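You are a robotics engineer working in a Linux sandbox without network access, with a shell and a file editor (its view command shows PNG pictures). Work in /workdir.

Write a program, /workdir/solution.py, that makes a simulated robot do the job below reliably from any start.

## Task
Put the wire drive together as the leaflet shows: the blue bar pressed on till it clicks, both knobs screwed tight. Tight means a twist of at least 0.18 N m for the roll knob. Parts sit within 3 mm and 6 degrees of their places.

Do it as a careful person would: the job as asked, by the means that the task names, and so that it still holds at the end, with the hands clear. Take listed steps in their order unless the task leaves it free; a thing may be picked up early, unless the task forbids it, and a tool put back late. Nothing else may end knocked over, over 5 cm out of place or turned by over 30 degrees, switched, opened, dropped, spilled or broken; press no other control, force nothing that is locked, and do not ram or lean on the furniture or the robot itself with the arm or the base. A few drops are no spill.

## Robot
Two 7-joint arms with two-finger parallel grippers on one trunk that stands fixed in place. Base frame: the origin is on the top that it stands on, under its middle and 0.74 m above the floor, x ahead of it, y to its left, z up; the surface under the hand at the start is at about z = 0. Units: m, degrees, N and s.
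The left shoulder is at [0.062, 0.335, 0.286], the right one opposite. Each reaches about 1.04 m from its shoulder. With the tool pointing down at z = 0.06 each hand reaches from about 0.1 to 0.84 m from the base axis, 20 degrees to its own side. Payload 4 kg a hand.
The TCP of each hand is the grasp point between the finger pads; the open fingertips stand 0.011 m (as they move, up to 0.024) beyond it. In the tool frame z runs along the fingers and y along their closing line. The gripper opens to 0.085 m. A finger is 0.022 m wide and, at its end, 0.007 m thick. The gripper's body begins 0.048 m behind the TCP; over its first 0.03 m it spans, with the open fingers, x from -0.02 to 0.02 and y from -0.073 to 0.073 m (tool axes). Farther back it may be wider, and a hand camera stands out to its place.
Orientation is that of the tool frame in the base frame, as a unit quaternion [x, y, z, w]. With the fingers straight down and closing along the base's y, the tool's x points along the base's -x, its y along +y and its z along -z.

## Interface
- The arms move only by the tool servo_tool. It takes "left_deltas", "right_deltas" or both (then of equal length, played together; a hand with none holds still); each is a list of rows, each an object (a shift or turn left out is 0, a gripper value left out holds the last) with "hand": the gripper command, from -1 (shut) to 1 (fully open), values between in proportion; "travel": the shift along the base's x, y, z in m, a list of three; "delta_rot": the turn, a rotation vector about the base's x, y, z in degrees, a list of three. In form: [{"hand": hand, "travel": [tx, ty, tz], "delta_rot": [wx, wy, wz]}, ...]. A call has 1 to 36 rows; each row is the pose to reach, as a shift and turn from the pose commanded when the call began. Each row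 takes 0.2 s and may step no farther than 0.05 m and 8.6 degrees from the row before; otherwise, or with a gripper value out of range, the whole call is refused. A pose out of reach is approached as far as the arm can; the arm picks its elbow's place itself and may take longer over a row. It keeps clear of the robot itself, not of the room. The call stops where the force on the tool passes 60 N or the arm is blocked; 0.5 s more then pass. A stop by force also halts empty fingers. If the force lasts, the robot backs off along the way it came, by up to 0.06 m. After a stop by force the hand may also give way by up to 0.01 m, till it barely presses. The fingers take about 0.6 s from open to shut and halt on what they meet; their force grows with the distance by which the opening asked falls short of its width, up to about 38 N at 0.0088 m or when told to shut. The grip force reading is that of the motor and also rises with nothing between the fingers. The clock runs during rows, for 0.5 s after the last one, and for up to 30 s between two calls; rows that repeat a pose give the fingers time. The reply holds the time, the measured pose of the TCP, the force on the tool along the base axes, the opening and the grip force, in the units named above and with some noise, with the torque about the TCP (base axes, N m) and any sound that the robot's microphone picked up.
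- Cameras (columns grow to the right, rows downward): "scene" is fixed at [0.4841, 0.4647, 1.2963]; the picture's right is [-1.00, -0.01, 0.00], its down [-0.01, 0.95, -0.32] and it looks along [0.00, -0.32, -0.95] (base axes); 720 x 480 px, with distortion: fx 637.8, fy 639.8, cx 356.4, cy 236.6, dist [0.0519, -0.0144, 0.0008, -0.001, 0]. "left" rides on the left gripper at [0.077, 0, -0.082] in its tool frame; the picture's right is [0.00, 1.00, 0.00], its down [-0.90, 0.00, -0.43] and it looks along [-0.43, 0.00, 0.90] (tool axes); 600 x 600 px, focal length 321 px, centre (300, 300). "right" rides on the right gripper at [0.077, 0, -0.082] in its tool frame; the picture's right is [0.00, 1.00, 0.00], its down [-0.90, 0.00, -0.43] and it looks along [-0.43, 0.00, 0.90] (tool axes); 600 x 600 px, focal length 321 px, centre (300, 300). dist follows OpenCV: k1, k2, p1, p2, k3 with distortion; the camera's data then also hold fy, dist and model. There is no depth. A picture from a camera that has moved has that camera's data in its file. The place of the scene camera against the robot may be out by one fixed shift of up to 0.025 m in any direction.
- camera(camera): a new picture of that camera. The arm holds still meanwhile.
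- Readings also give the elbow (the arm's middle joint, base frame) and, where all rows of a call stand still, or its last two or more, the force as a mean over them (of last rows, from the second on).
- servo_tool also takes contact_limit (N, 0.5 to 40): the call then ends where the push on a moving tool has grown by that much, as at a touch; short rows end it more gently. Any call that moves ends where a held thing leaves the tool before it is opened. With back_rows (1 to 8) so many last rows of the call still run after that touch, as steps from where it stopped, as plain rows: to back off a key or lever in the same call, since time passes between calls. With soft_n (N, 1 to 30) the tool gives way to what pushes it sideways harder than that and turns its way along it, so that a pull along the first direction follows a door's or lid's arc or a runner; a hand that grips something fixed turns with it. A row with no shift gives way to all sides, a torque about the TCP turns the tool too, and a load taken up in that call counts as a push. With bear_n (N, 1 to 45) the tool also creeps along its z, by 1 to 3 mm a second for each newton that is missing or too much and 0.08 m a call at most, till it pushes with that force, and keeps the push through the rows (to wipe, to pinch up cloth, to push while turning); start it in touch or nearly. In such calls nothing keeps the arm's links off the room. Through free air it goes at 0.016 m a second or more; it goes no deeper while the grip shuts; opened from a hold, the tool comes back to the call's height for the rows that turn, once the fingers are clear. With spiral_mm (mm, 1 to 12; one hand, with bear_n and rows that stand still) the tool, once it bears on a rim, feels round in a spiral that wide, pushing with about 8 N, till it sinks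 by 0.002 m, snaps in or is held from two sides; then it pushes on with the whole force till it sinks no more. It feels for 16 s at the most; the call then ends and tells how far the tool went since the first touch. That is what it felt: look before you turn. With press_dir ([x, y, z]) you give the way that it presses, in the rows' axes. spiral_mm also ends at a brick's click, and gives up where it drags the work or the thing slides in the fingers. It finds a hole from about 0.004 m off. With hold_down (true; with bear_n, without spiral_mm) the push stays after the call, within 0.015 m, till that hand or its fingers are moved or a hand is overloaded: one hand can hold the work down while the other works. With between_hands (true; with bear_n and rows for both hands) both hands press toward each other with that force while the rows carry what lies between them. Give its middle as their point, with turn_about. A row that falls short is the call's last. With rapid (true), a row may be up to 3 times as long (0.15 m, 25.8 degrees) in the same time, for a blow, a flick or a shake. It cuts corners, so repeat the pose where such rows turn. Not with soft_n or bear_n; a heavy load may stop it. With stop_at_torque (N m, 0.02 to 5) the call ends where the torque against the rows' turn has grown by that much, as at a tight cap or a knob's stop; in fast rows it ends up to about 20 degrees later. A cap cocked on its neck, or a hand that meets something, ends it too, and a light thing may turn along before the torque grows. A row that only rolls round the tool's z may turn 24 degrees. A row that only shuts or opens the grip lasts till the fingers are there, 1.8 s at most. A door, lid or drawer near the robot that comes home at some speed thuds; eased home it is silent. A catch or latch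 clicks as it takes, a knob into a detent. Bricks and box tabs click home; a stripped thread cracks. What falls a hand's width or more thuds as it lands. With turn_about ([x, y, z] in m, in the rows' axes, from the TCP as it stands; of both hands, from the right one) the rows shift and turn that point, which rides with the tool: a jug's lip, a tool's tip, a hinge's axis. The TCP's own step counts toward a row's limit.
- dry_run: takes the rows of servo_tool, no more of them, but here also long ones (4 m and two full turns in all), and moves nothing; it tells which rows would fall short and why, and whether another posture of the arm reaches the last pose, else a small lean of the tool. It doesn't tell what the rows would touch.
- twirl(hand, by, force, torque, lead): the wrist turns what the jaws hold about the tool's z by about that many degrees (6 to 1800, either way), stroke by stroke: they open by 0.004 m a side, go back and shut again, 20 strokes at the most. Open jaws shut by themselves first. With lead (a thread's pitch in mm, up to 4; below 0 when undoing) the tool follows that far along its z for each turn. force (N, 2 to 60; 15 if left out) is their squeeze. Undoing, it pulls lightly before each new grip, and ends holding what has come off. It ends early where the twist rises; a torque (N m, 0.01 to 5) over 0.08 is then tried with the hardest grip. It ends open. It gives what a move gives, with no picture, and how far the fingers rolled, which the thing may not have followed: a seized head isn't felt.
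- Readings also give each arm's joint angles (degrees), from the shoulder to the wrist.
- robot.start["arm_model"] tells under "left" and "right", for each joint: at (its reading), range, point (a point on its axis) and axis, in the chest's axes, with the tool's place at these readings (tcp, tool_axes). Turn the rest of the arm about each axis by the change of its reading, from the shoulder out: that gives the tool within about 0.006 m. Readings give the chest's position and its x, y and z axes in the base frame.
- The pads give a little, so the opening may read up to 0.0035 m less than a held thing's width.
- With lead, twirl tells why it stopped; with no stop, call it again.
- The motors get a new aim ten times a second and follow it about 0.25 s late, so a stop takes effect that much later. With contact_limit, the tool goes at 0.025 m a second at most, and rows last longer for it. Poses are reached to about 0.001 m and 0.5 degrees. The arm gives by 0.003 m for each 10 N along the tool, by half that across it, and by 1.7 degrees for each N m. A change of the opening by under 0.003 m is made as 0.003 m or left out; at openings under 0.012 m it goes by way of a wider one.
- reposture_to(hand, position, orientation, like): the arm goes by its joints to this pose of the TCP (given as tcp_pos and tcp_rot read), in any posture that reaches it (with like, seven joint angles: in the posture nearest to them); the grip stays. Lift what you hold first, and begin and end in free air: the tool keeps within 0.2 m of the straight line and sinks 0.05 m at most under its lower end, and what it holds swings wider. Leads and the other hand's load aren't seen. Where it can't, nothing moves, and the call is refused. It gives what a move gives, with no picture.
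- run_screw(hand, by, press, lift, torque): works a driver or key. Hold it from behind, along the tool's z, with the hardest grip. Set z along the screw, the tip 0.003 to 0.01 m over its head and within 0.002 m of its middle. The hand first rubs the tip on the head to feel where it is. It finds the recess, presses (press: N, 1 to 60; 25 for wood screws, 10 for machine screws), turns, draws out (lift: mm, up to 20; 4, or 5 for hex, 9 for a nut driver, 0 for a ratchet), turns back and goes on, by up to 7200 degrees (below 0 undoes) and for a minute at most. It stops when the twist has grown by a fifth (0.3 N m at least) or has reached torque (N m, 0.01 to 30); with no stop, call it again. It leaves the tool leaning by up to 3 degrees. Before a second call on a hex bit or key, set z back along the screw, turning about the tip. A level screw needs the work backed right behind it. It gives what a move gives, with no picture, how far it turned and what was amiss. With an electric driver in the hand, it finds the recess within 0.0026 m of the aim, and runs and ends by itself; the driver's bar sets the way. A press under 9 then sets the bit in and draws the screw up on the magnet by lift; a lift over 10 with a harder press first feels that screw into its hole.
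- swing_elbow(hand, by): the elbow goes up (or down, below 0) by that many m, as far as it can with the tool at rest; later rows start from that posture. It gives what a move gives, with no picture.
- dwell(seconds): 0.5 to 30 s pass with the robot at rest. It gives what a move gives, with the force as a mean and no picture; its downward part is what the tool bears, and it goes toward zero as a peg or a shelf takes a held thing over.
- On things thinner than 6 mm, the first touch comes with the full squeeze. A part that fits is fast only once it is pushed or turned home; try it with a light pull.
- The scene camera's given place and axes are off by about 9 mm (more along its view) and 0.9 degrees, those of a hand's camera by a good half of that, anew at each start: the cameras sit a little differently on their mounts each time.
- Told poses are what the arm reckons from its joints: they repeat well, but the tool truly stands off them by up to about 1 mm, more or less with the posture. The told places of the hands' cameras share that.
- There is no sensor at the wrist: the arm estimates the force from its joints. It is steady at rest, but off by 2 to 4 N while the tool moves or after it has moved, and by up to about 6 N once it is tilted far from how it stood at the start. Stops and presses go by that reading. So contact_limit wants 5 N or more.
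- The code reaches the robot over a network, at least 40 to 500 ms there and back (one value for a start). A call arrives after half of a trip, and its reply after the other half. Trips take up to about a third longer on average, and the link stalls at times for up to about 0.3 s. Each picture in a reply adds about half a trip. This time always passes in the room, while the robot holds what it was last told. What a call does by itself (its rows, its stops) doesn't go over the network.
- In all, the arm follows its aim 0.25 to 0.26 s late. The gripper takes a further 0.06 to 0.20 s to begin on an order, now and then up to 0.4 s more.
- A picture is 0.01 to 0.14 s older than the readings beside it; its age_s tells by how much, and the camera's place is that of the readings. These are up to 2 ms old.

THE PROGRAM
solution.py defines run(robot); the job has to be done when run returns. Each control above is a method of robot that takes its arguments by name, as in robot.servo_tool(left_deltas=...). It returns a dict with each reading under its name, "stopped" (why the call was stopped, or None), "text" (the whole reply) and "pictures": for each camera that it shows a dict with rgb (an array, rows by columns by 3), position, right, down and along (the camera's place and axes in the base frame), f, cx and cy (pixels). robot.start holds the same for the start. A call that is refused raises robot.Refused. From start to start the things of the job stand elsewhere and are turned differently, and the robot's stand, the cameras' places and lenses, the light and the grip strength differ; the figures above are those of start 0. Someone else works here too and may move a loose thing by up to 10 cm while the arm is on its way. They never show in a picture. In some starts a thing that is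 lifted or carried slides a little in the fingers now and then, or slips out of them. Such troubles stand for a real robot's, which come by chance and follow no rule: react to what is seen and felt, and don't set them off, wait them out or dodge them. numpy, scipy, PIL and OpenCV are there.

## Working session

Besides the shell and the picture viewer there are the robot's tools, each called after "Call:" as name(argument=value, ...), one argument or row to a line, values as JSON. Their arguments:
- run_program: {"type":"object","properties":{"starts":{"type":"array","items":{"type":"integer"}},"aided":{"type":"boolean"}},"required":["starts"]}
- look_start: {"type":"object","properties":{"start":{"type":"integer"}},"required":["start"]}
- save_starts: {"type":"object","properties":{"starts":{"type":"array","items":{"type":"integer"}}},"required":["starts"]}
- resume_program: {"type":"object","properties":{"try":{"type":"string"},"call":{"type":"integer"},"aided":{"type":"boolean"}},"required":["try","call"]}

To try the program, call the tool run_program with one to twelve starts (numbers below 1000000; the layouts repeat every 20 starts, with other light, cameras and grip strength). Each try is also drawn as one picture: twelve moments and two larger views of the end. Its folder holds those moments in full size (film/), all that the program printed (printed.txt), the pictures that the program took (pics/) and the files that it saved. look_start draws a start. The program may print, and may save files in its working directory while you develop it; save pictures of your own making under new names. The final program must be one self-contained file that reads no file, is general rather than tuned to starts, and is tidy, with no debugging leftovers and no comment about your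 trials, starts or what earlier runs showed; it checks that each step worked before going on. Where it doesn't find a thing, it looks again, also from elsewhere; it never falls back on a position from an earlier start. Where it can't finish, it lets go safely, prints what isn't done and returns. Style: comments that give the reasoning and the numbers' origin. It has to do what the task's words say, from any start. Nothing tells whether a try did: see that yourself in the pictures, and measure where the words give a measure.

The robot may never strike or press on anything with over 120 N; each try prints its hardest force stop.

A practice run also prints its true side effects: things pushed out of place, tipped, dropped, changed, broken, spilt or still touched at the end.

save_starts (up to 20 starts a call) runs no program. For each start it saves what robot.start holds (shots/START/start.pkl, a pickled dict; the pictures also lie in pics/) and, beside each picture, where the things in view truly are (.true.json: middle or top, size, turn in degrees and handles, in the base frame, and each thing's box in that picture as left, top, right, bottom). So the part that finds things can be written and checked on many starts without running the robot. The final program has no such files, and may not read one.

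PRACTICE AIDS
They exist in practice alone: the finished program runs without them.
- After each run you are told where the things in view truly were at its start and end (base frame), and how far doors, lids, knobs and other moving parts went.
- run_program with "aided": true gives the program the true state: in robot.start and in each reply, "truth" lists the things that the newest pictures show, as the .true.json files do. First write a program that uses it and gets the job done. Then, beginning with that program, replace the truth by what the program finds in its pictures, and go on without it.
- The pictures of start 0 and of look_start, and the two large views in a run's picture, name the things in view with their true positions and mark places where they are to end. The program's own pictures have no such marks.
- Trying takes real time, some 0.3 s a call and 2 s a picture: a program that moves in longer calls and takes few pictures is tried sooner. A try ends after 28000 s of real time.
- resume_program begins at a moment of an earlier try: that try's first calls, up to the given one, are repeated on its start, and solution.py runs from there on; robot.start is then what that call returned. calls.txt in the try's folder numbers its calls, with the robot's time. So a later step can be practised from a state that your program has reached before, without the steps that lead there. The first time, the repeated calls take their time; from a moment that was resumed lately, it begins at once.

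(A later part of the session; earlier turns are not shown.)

View /workdir/pics/pairs.png

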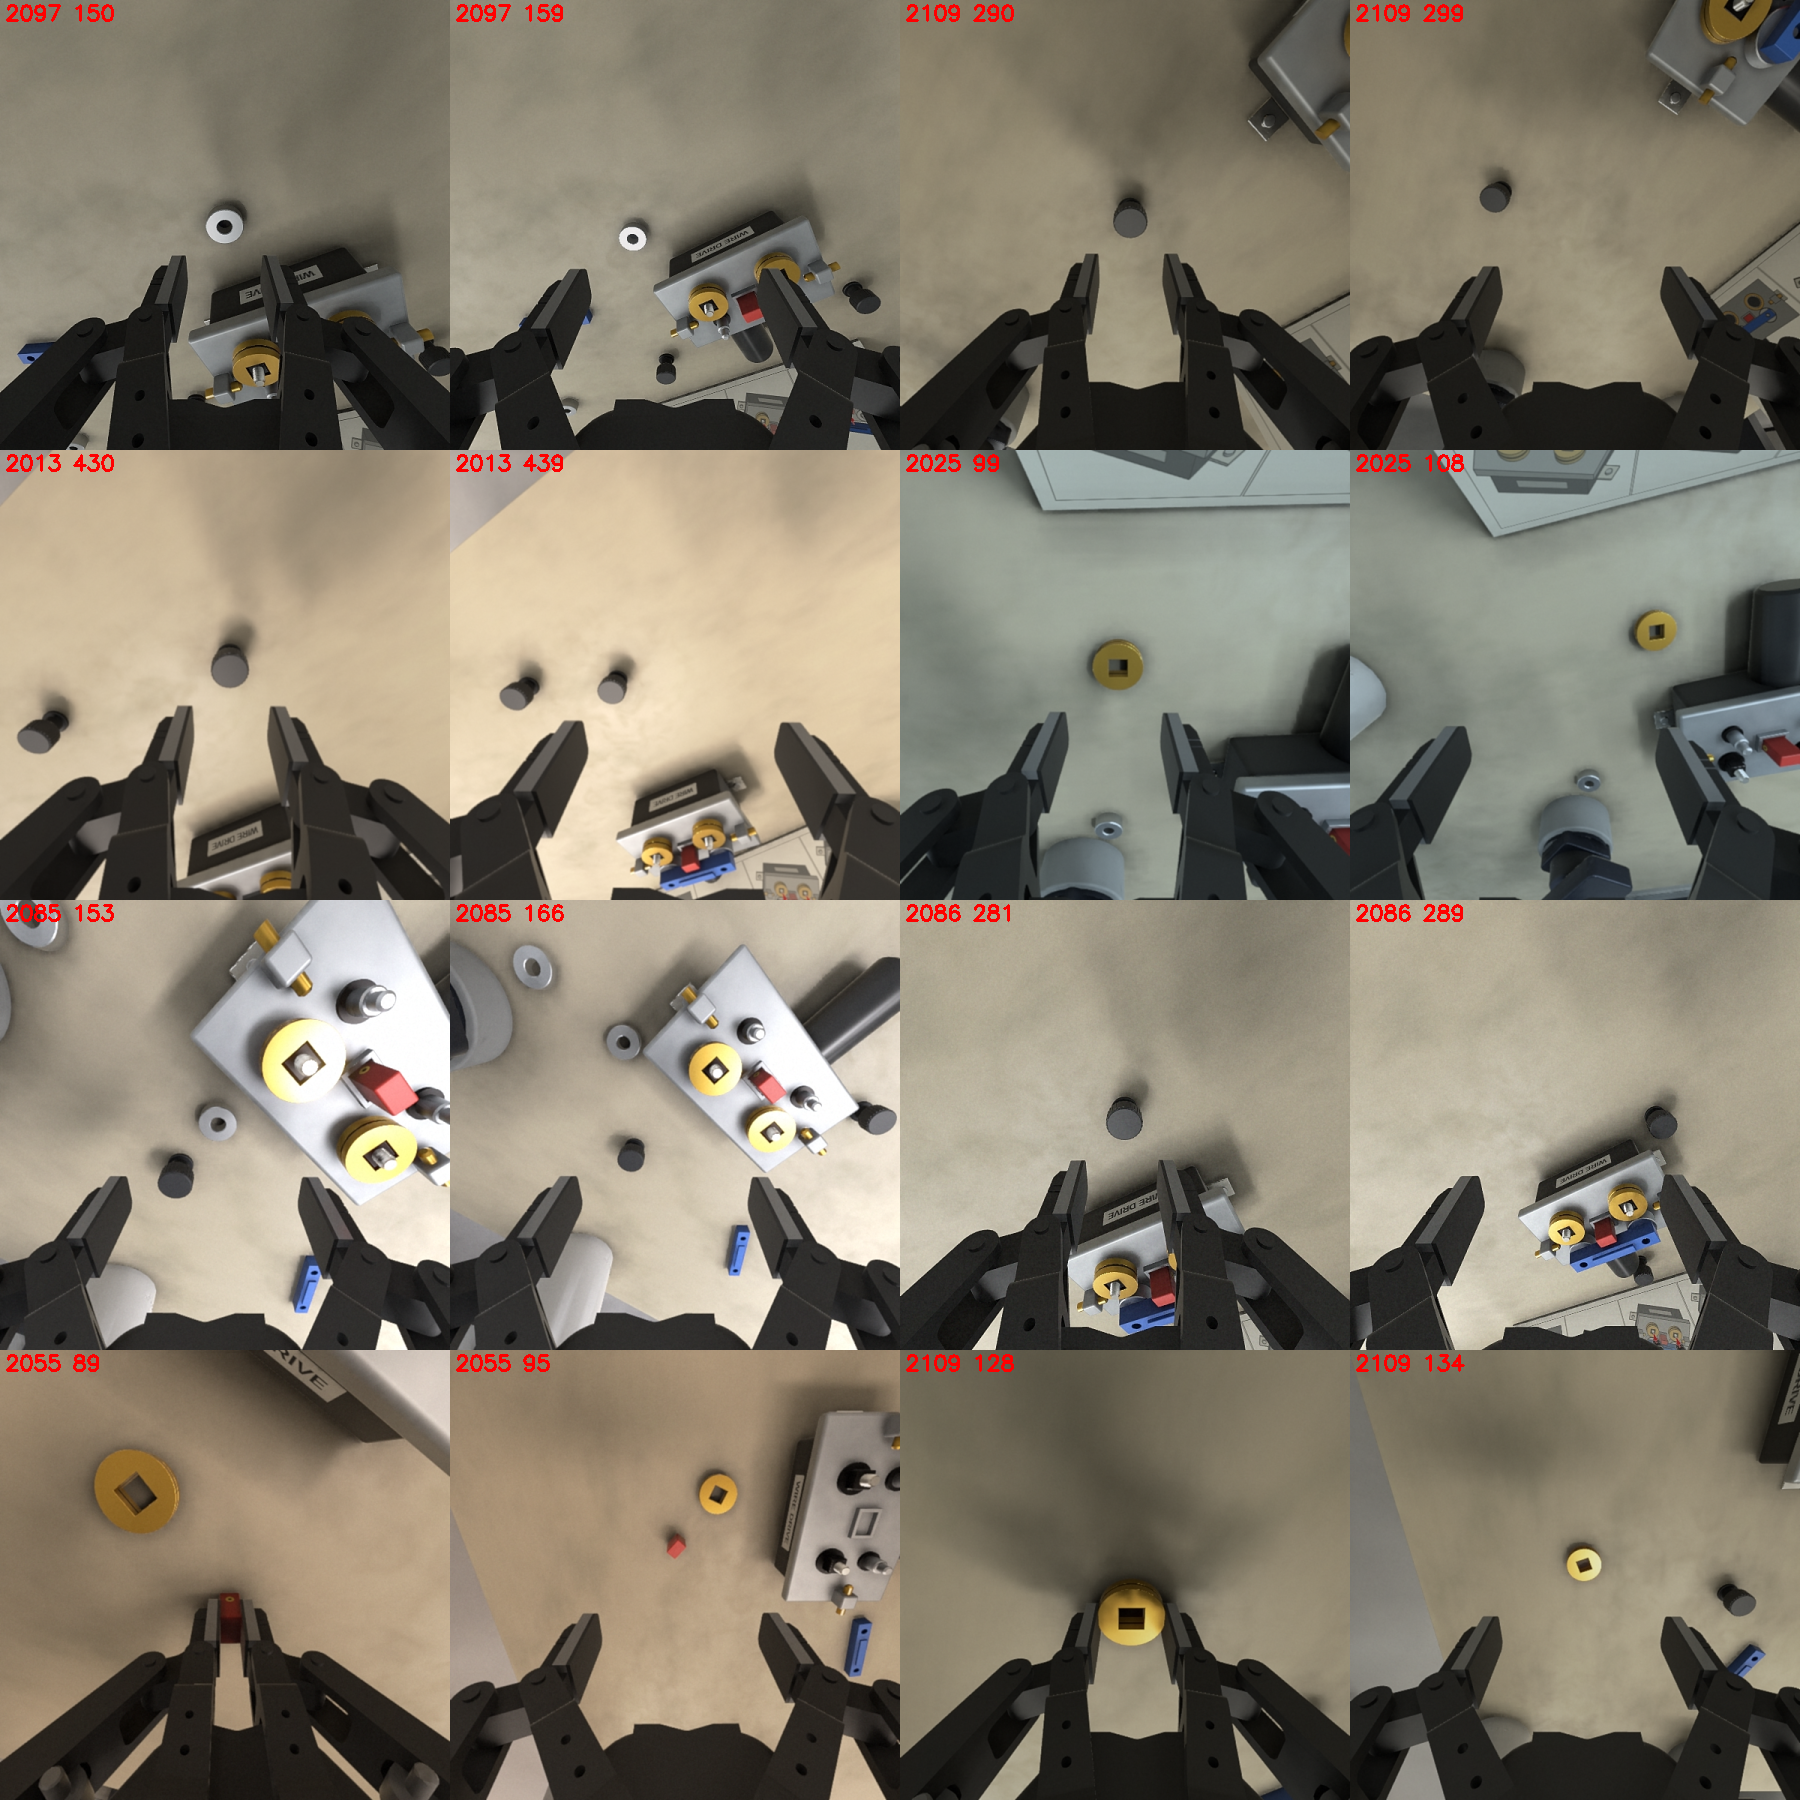

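```bash
cd /workdir; cat > /tmp/cnt.py <<'E'
import glob,json,os,cv2,numpy as np
T=[]
for d in sorted(glob.glob('runs/039_*'))+sorted(glob.glob('runs/046_*')):
    fs=sorted(glob.glob(d+'/pics/*.json'),key=lambda f:int(os.path.basename(f).split('_')[0]))[3+16:]
    P=[(int(os.path.basename(f).split('_')[0]),json.load(open(f))) for f in fs]
    ev=[]
    for (n0,a),(n1,b) in zip(P,P[1:]):
        if 0.228<b['position'][2]<0.252 and abs(b['along'][2]+0.9)<0.03:
            ev.append((n0,n1,round(a['position'][2],3)))
    print(d[-10:],[e for e in ev if e[2]<0.135],'| other',[e for e in ev if e[2]>=0.135 and e[1]-e[0]>5])
E
python3 /tmp/cnt.py; cmp solution.py /tmp/final_c.py && echo same; cmp solution.py runs/046_start2079/solution.py && echo same-as-run; grep -n -i -E "open\(|pickle|truth|trial|debug|TODO|imwrite|earlier|start [0-9]" solution.py; sed -n 1,30p solution.py; python3 -m pyflakes solution.py 2>&1 | head
```

```text
_start1000 [(163, 170, 0.108), (479, 485, 0.124)] | other [(369, 378, 0.201), (384, 394, 0.232), (408, 414, 0.135), (425, 465, 0.216), (503, 512, 0.184), (515, 525, 0.185), (565, 605, 0.216)]
_start1001 [(307, 313, 0.118)] | other [(268, 276, 0.2), (283, 293, 0.233), (337, 378, 0.217), (409, 449, 0.216)]
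_start1004 [] | other [(239, 248, 0.201), (254, 265, 0.232), (282, 323, 0.217), (340, 380, 0.217)]
_start1005 [] | other [(267, 276, 0.201), (282, 292, 0.232), (323, 364, 0.217), (380, 420, 0.217)]
_start1006 [] | other [(273, 282, 0.201), (288, 299, 0.233), (316, 357, 0.217), (374, 414, 0.216), (420, 459, 0.239)]
_start1008 [(209, 216, 0.087)] | other [(272, 280, 0.201), (286, 297, 0.232), (314, 355, 0.216), (371, 412, 0.216)]
_start1010 [(141, 147, 0.108), (406, 412, 0.124)] | other [(283, 292, 0.199), (298, 309, 0.233), (339, 380, 0.216), (422, 462, 0.217)]
_start1012 [] | other [(114, 123, 0.178), (286, 294, 0.2), (300, 311, 0.232), (328, 369, 0.217), (399, 439, 0.217)]
_start1014 [] | other [(240, 248, 0.2), (255, 265, 0.234), (284, 325, 0.215), (341, 382, 0.216)]
_start1017 [] | other [(221, 229, 0.201), (236, 246, 0.233), (277, 318, 0.216), (335, 375, 0.216)]
_start1024 [] | other [(240, 248, 0.201), (255, 265, 0.232), (282, 323, 0.216), (340, 381, 0.217)]
9_start905 [] | other [(156, 164, 0.155), (288, 297, 0.199), (303, 313, 0.233), (343, 384, 0.217), (400, 440, 0.217)]
_start2013 [(288, 294, 0.108), (311, 317, 0.108), (334, 340, 0.107)] | other [(395, 403, 0.2), (409, 420, 0.232), (430, 439, 0.193), (449, 489, 0.215), (507, 547, 0.217), (553, 591, 0.24)]
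_start2024 [] | other [(243, 252, 0.2), (258, 269, 0.233), (286, 327, 0.217), (344, 386, 0.217), (392, 430, 0.238)]
_start2025 [(127, 133, 0.108), (151, 158, 0.109), (203, 209, 0.108)] | other [(99, 108, 0.178), (385, 393, 0.201), (400, 410, 0.233), (439, 480, 0.216), (497, 537, 0.215)]
_start2055 [(89, 95, 0.113)] | other [(284, 292, 0.194), (299, 309, 0.232), (326, 367, 0.216), (396, 436, 0.216)]
_start2062 [] | other [(252, 261, 0.2), (267, 278, 0.233), (295, 336, 0.216), (342, 381, 0.239), (397, 437, 0.216)]
_start2079 [(107, 113, 0.109), (172, 178, 0.108), (325, 332, 0.124)] | other [(286, 295, 0.201), (301, 312, 0.233), (370, 411, 0.216), (417, 455, 0.239), (472, 512, 0.216)]
_start2083 [(75, 84, 0.113), (160, 167, 0.107), (184, 191, 0.108), (208, 215, 0.107)] | other [(322, 330, 0.2), (336, 347, 0.233), (364, 405, 0.217), (421, 461, 0.216)]
_start2085 [] | other [(153, 166, 0.177), (275, 284, 0.201), (290, 300, 0.233), (330, 371, 0.216), (387, 427, 0.216)]
_start2086 [] | other [(245, 253, 0.201), (259, 270, 0.233), (281, 289, 0.194), (300, 341, 0.216), (358, 398, 0.217)]
_start2097 [] | other [(150, 159, 0.178), (270, 279, 0.199), (285, 296, 0.232), (326, 367, 0.216), (383, 423, 0.216)]
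_start2109 [(128, 134, 0.107)] | other [(254, 262, 0.201), (269, 279, 0.233), (290, 299, 0.194), (338, 379, 0.216), (408, 448, 0.215)]
_start2110 [] | other [(237, 246, 0.2), (252, 263, 0.232), (293, 335, 0.216), (364, 405, 0.217)]
same
same-as-run
958:    """Where a picture of the housing differs from an earlier one that was taken in the same pose."""
"""Put the wire drive together as its leaflet shows.

Both hand cameras survey the table for the leaflet and the drive's housing. The hand on the
leaflet's open side then does the work and the other one is parked. Its camera is calibrated
on the housing, and every part is measured on the table, again in the fingers, and once more
in its place. Parts that lie too far out, too close to something, or on their side are first
stood on a free spot.

Lengths are in mm and angles in degrees; only the calls to the robot use metres. A pose is a
4 x 4 matrix. Sizes of things and of the hand were measured in hand-camera pictures.
"""
import contextlib
import functools
import itertools
import re
from collections import Counter, namedtuple

import cv2
import numpy as np
from numpy.linalg import inv, norm
from scipy.optimize import least_squares
from scipy.spatial.transform import Rotation

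UP = np.array([0.0, 0.0, 1.0])
FULLY_OPEN = 85.0  # the gripper


class Setback(Exception):
    """One attempt failed; the step may be tried again."""
python3.13: No module named pyflakes
```

View /workdir/pics/s2.png

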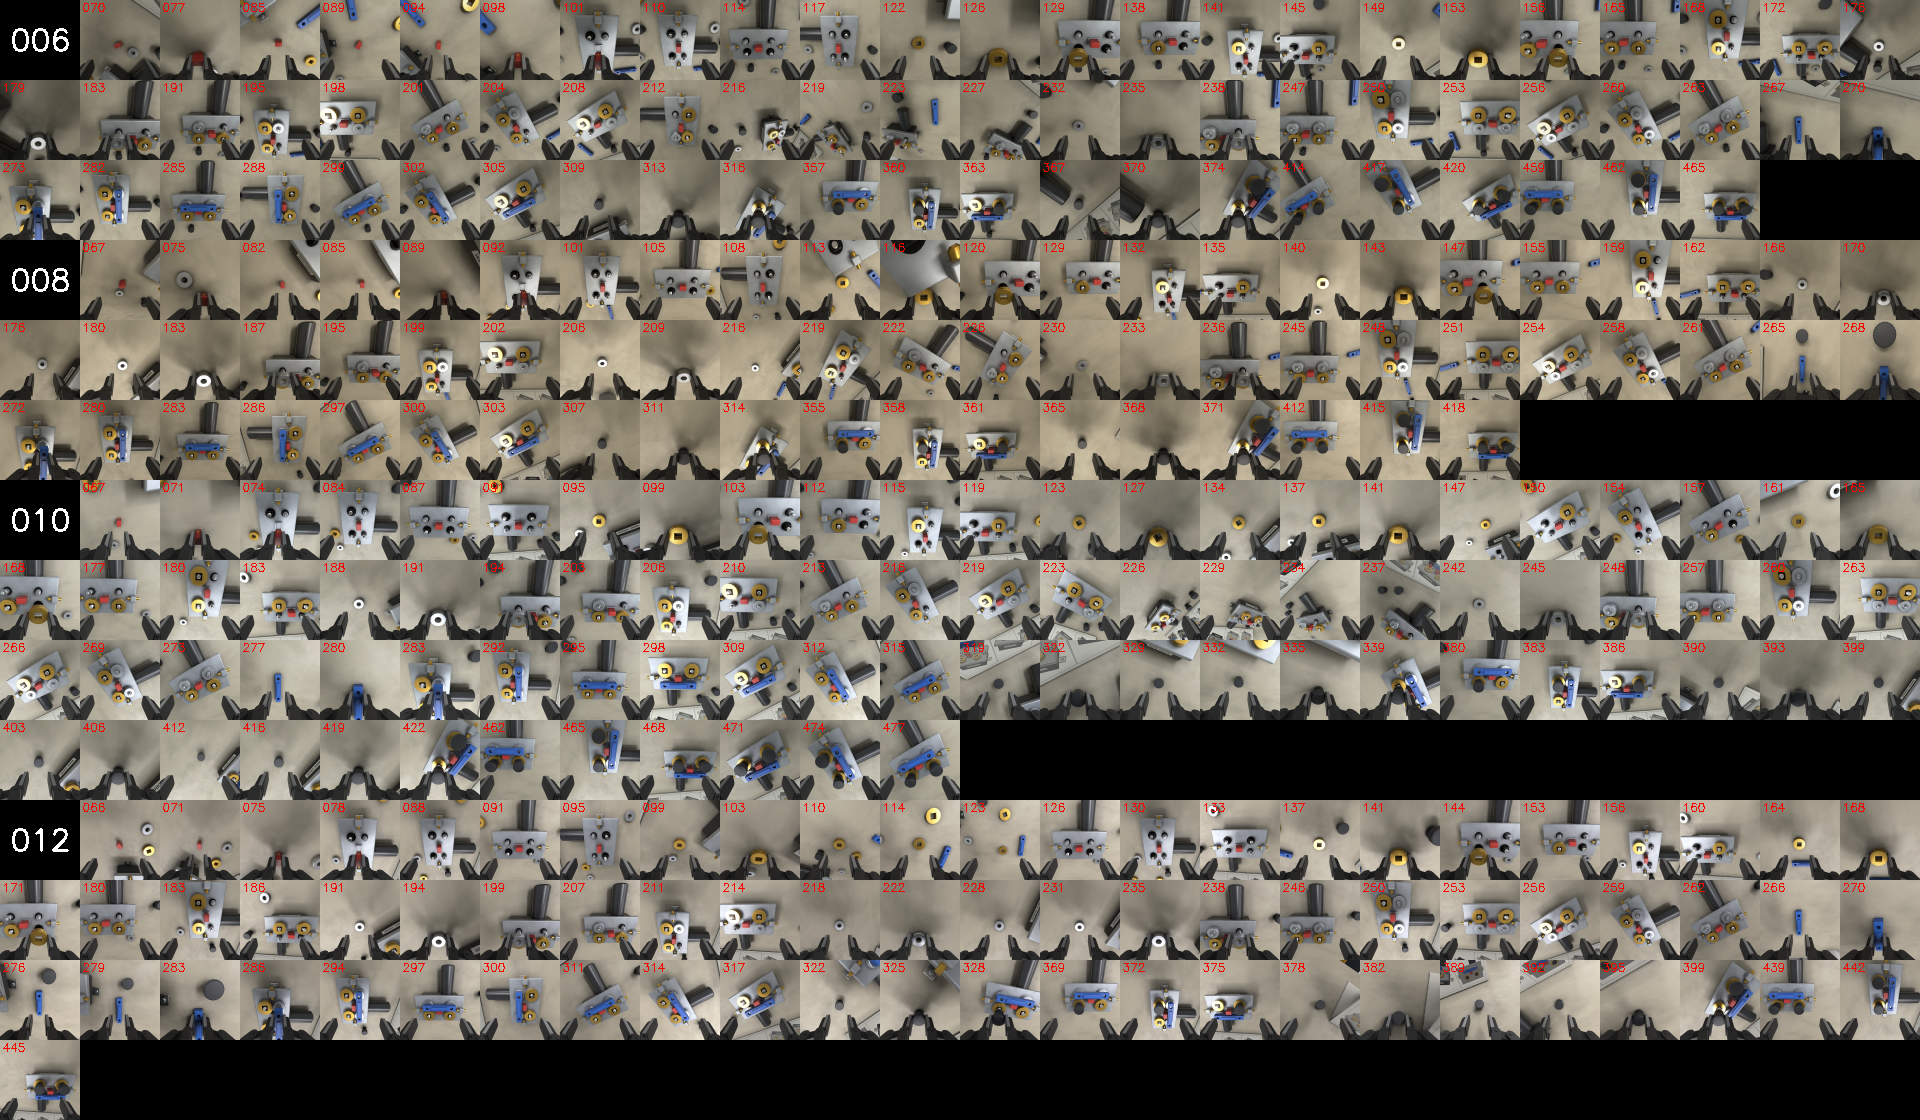

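View /workdir/pics/s3.png

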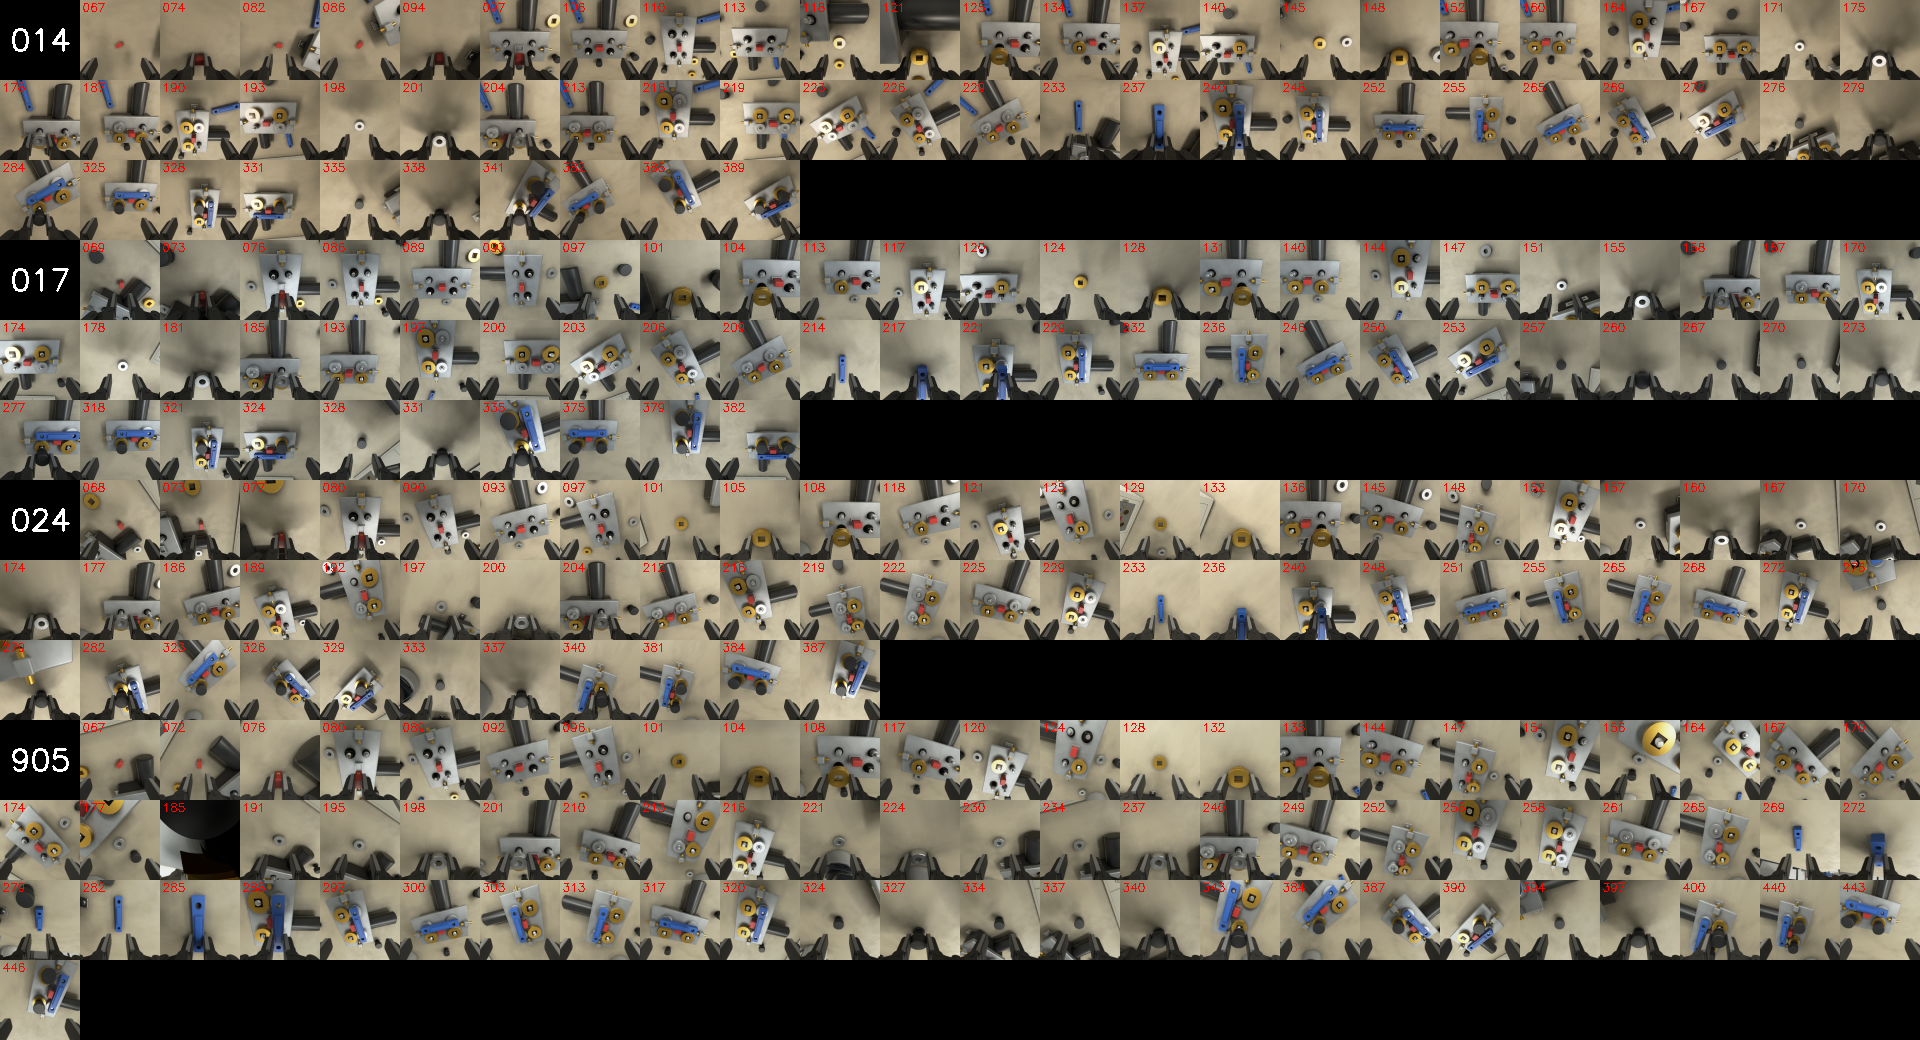

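View /workdir/runs/046_start2079/film.png

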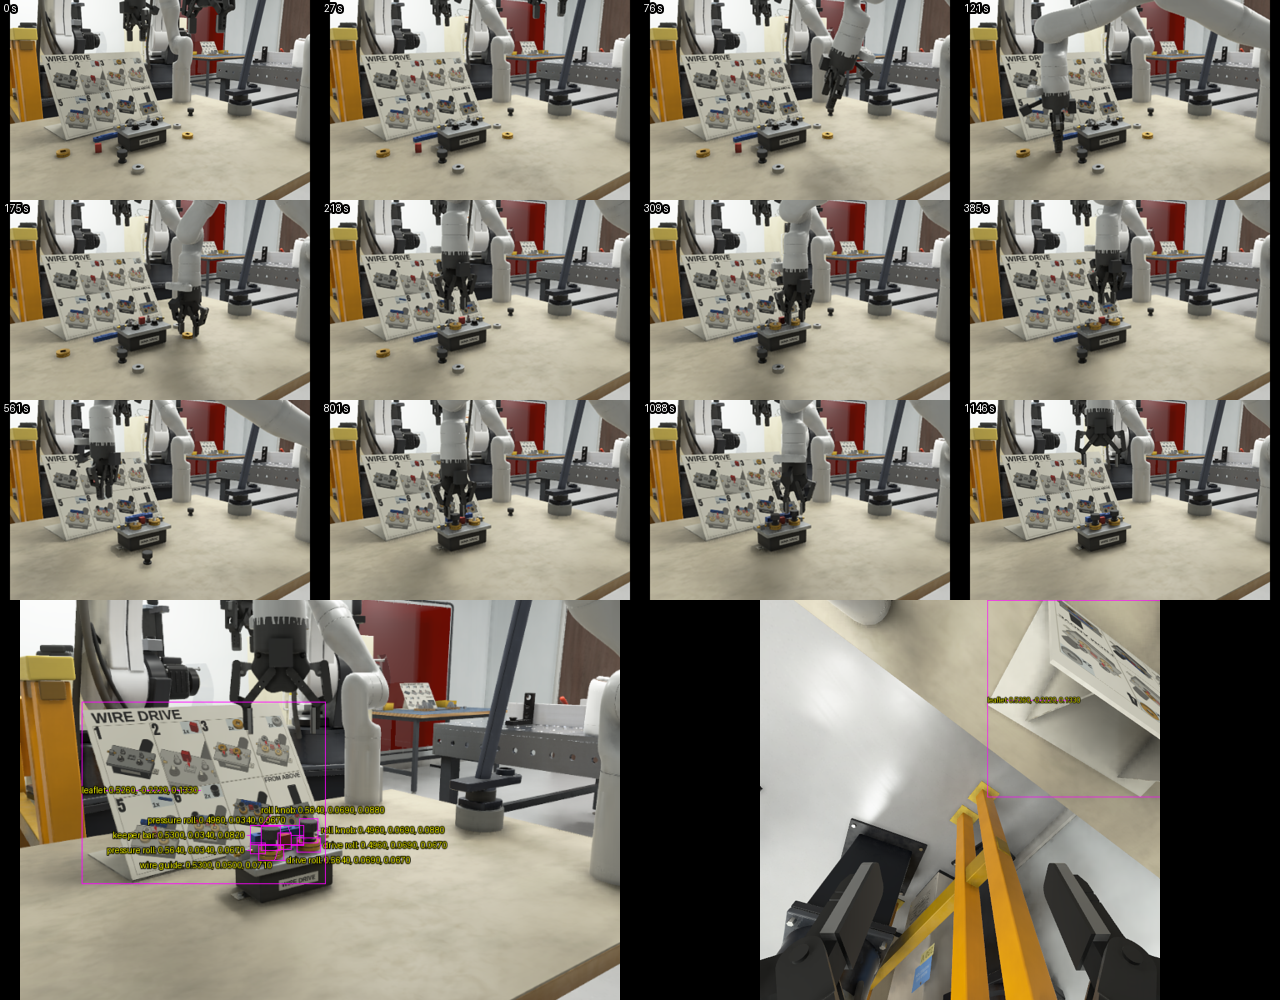

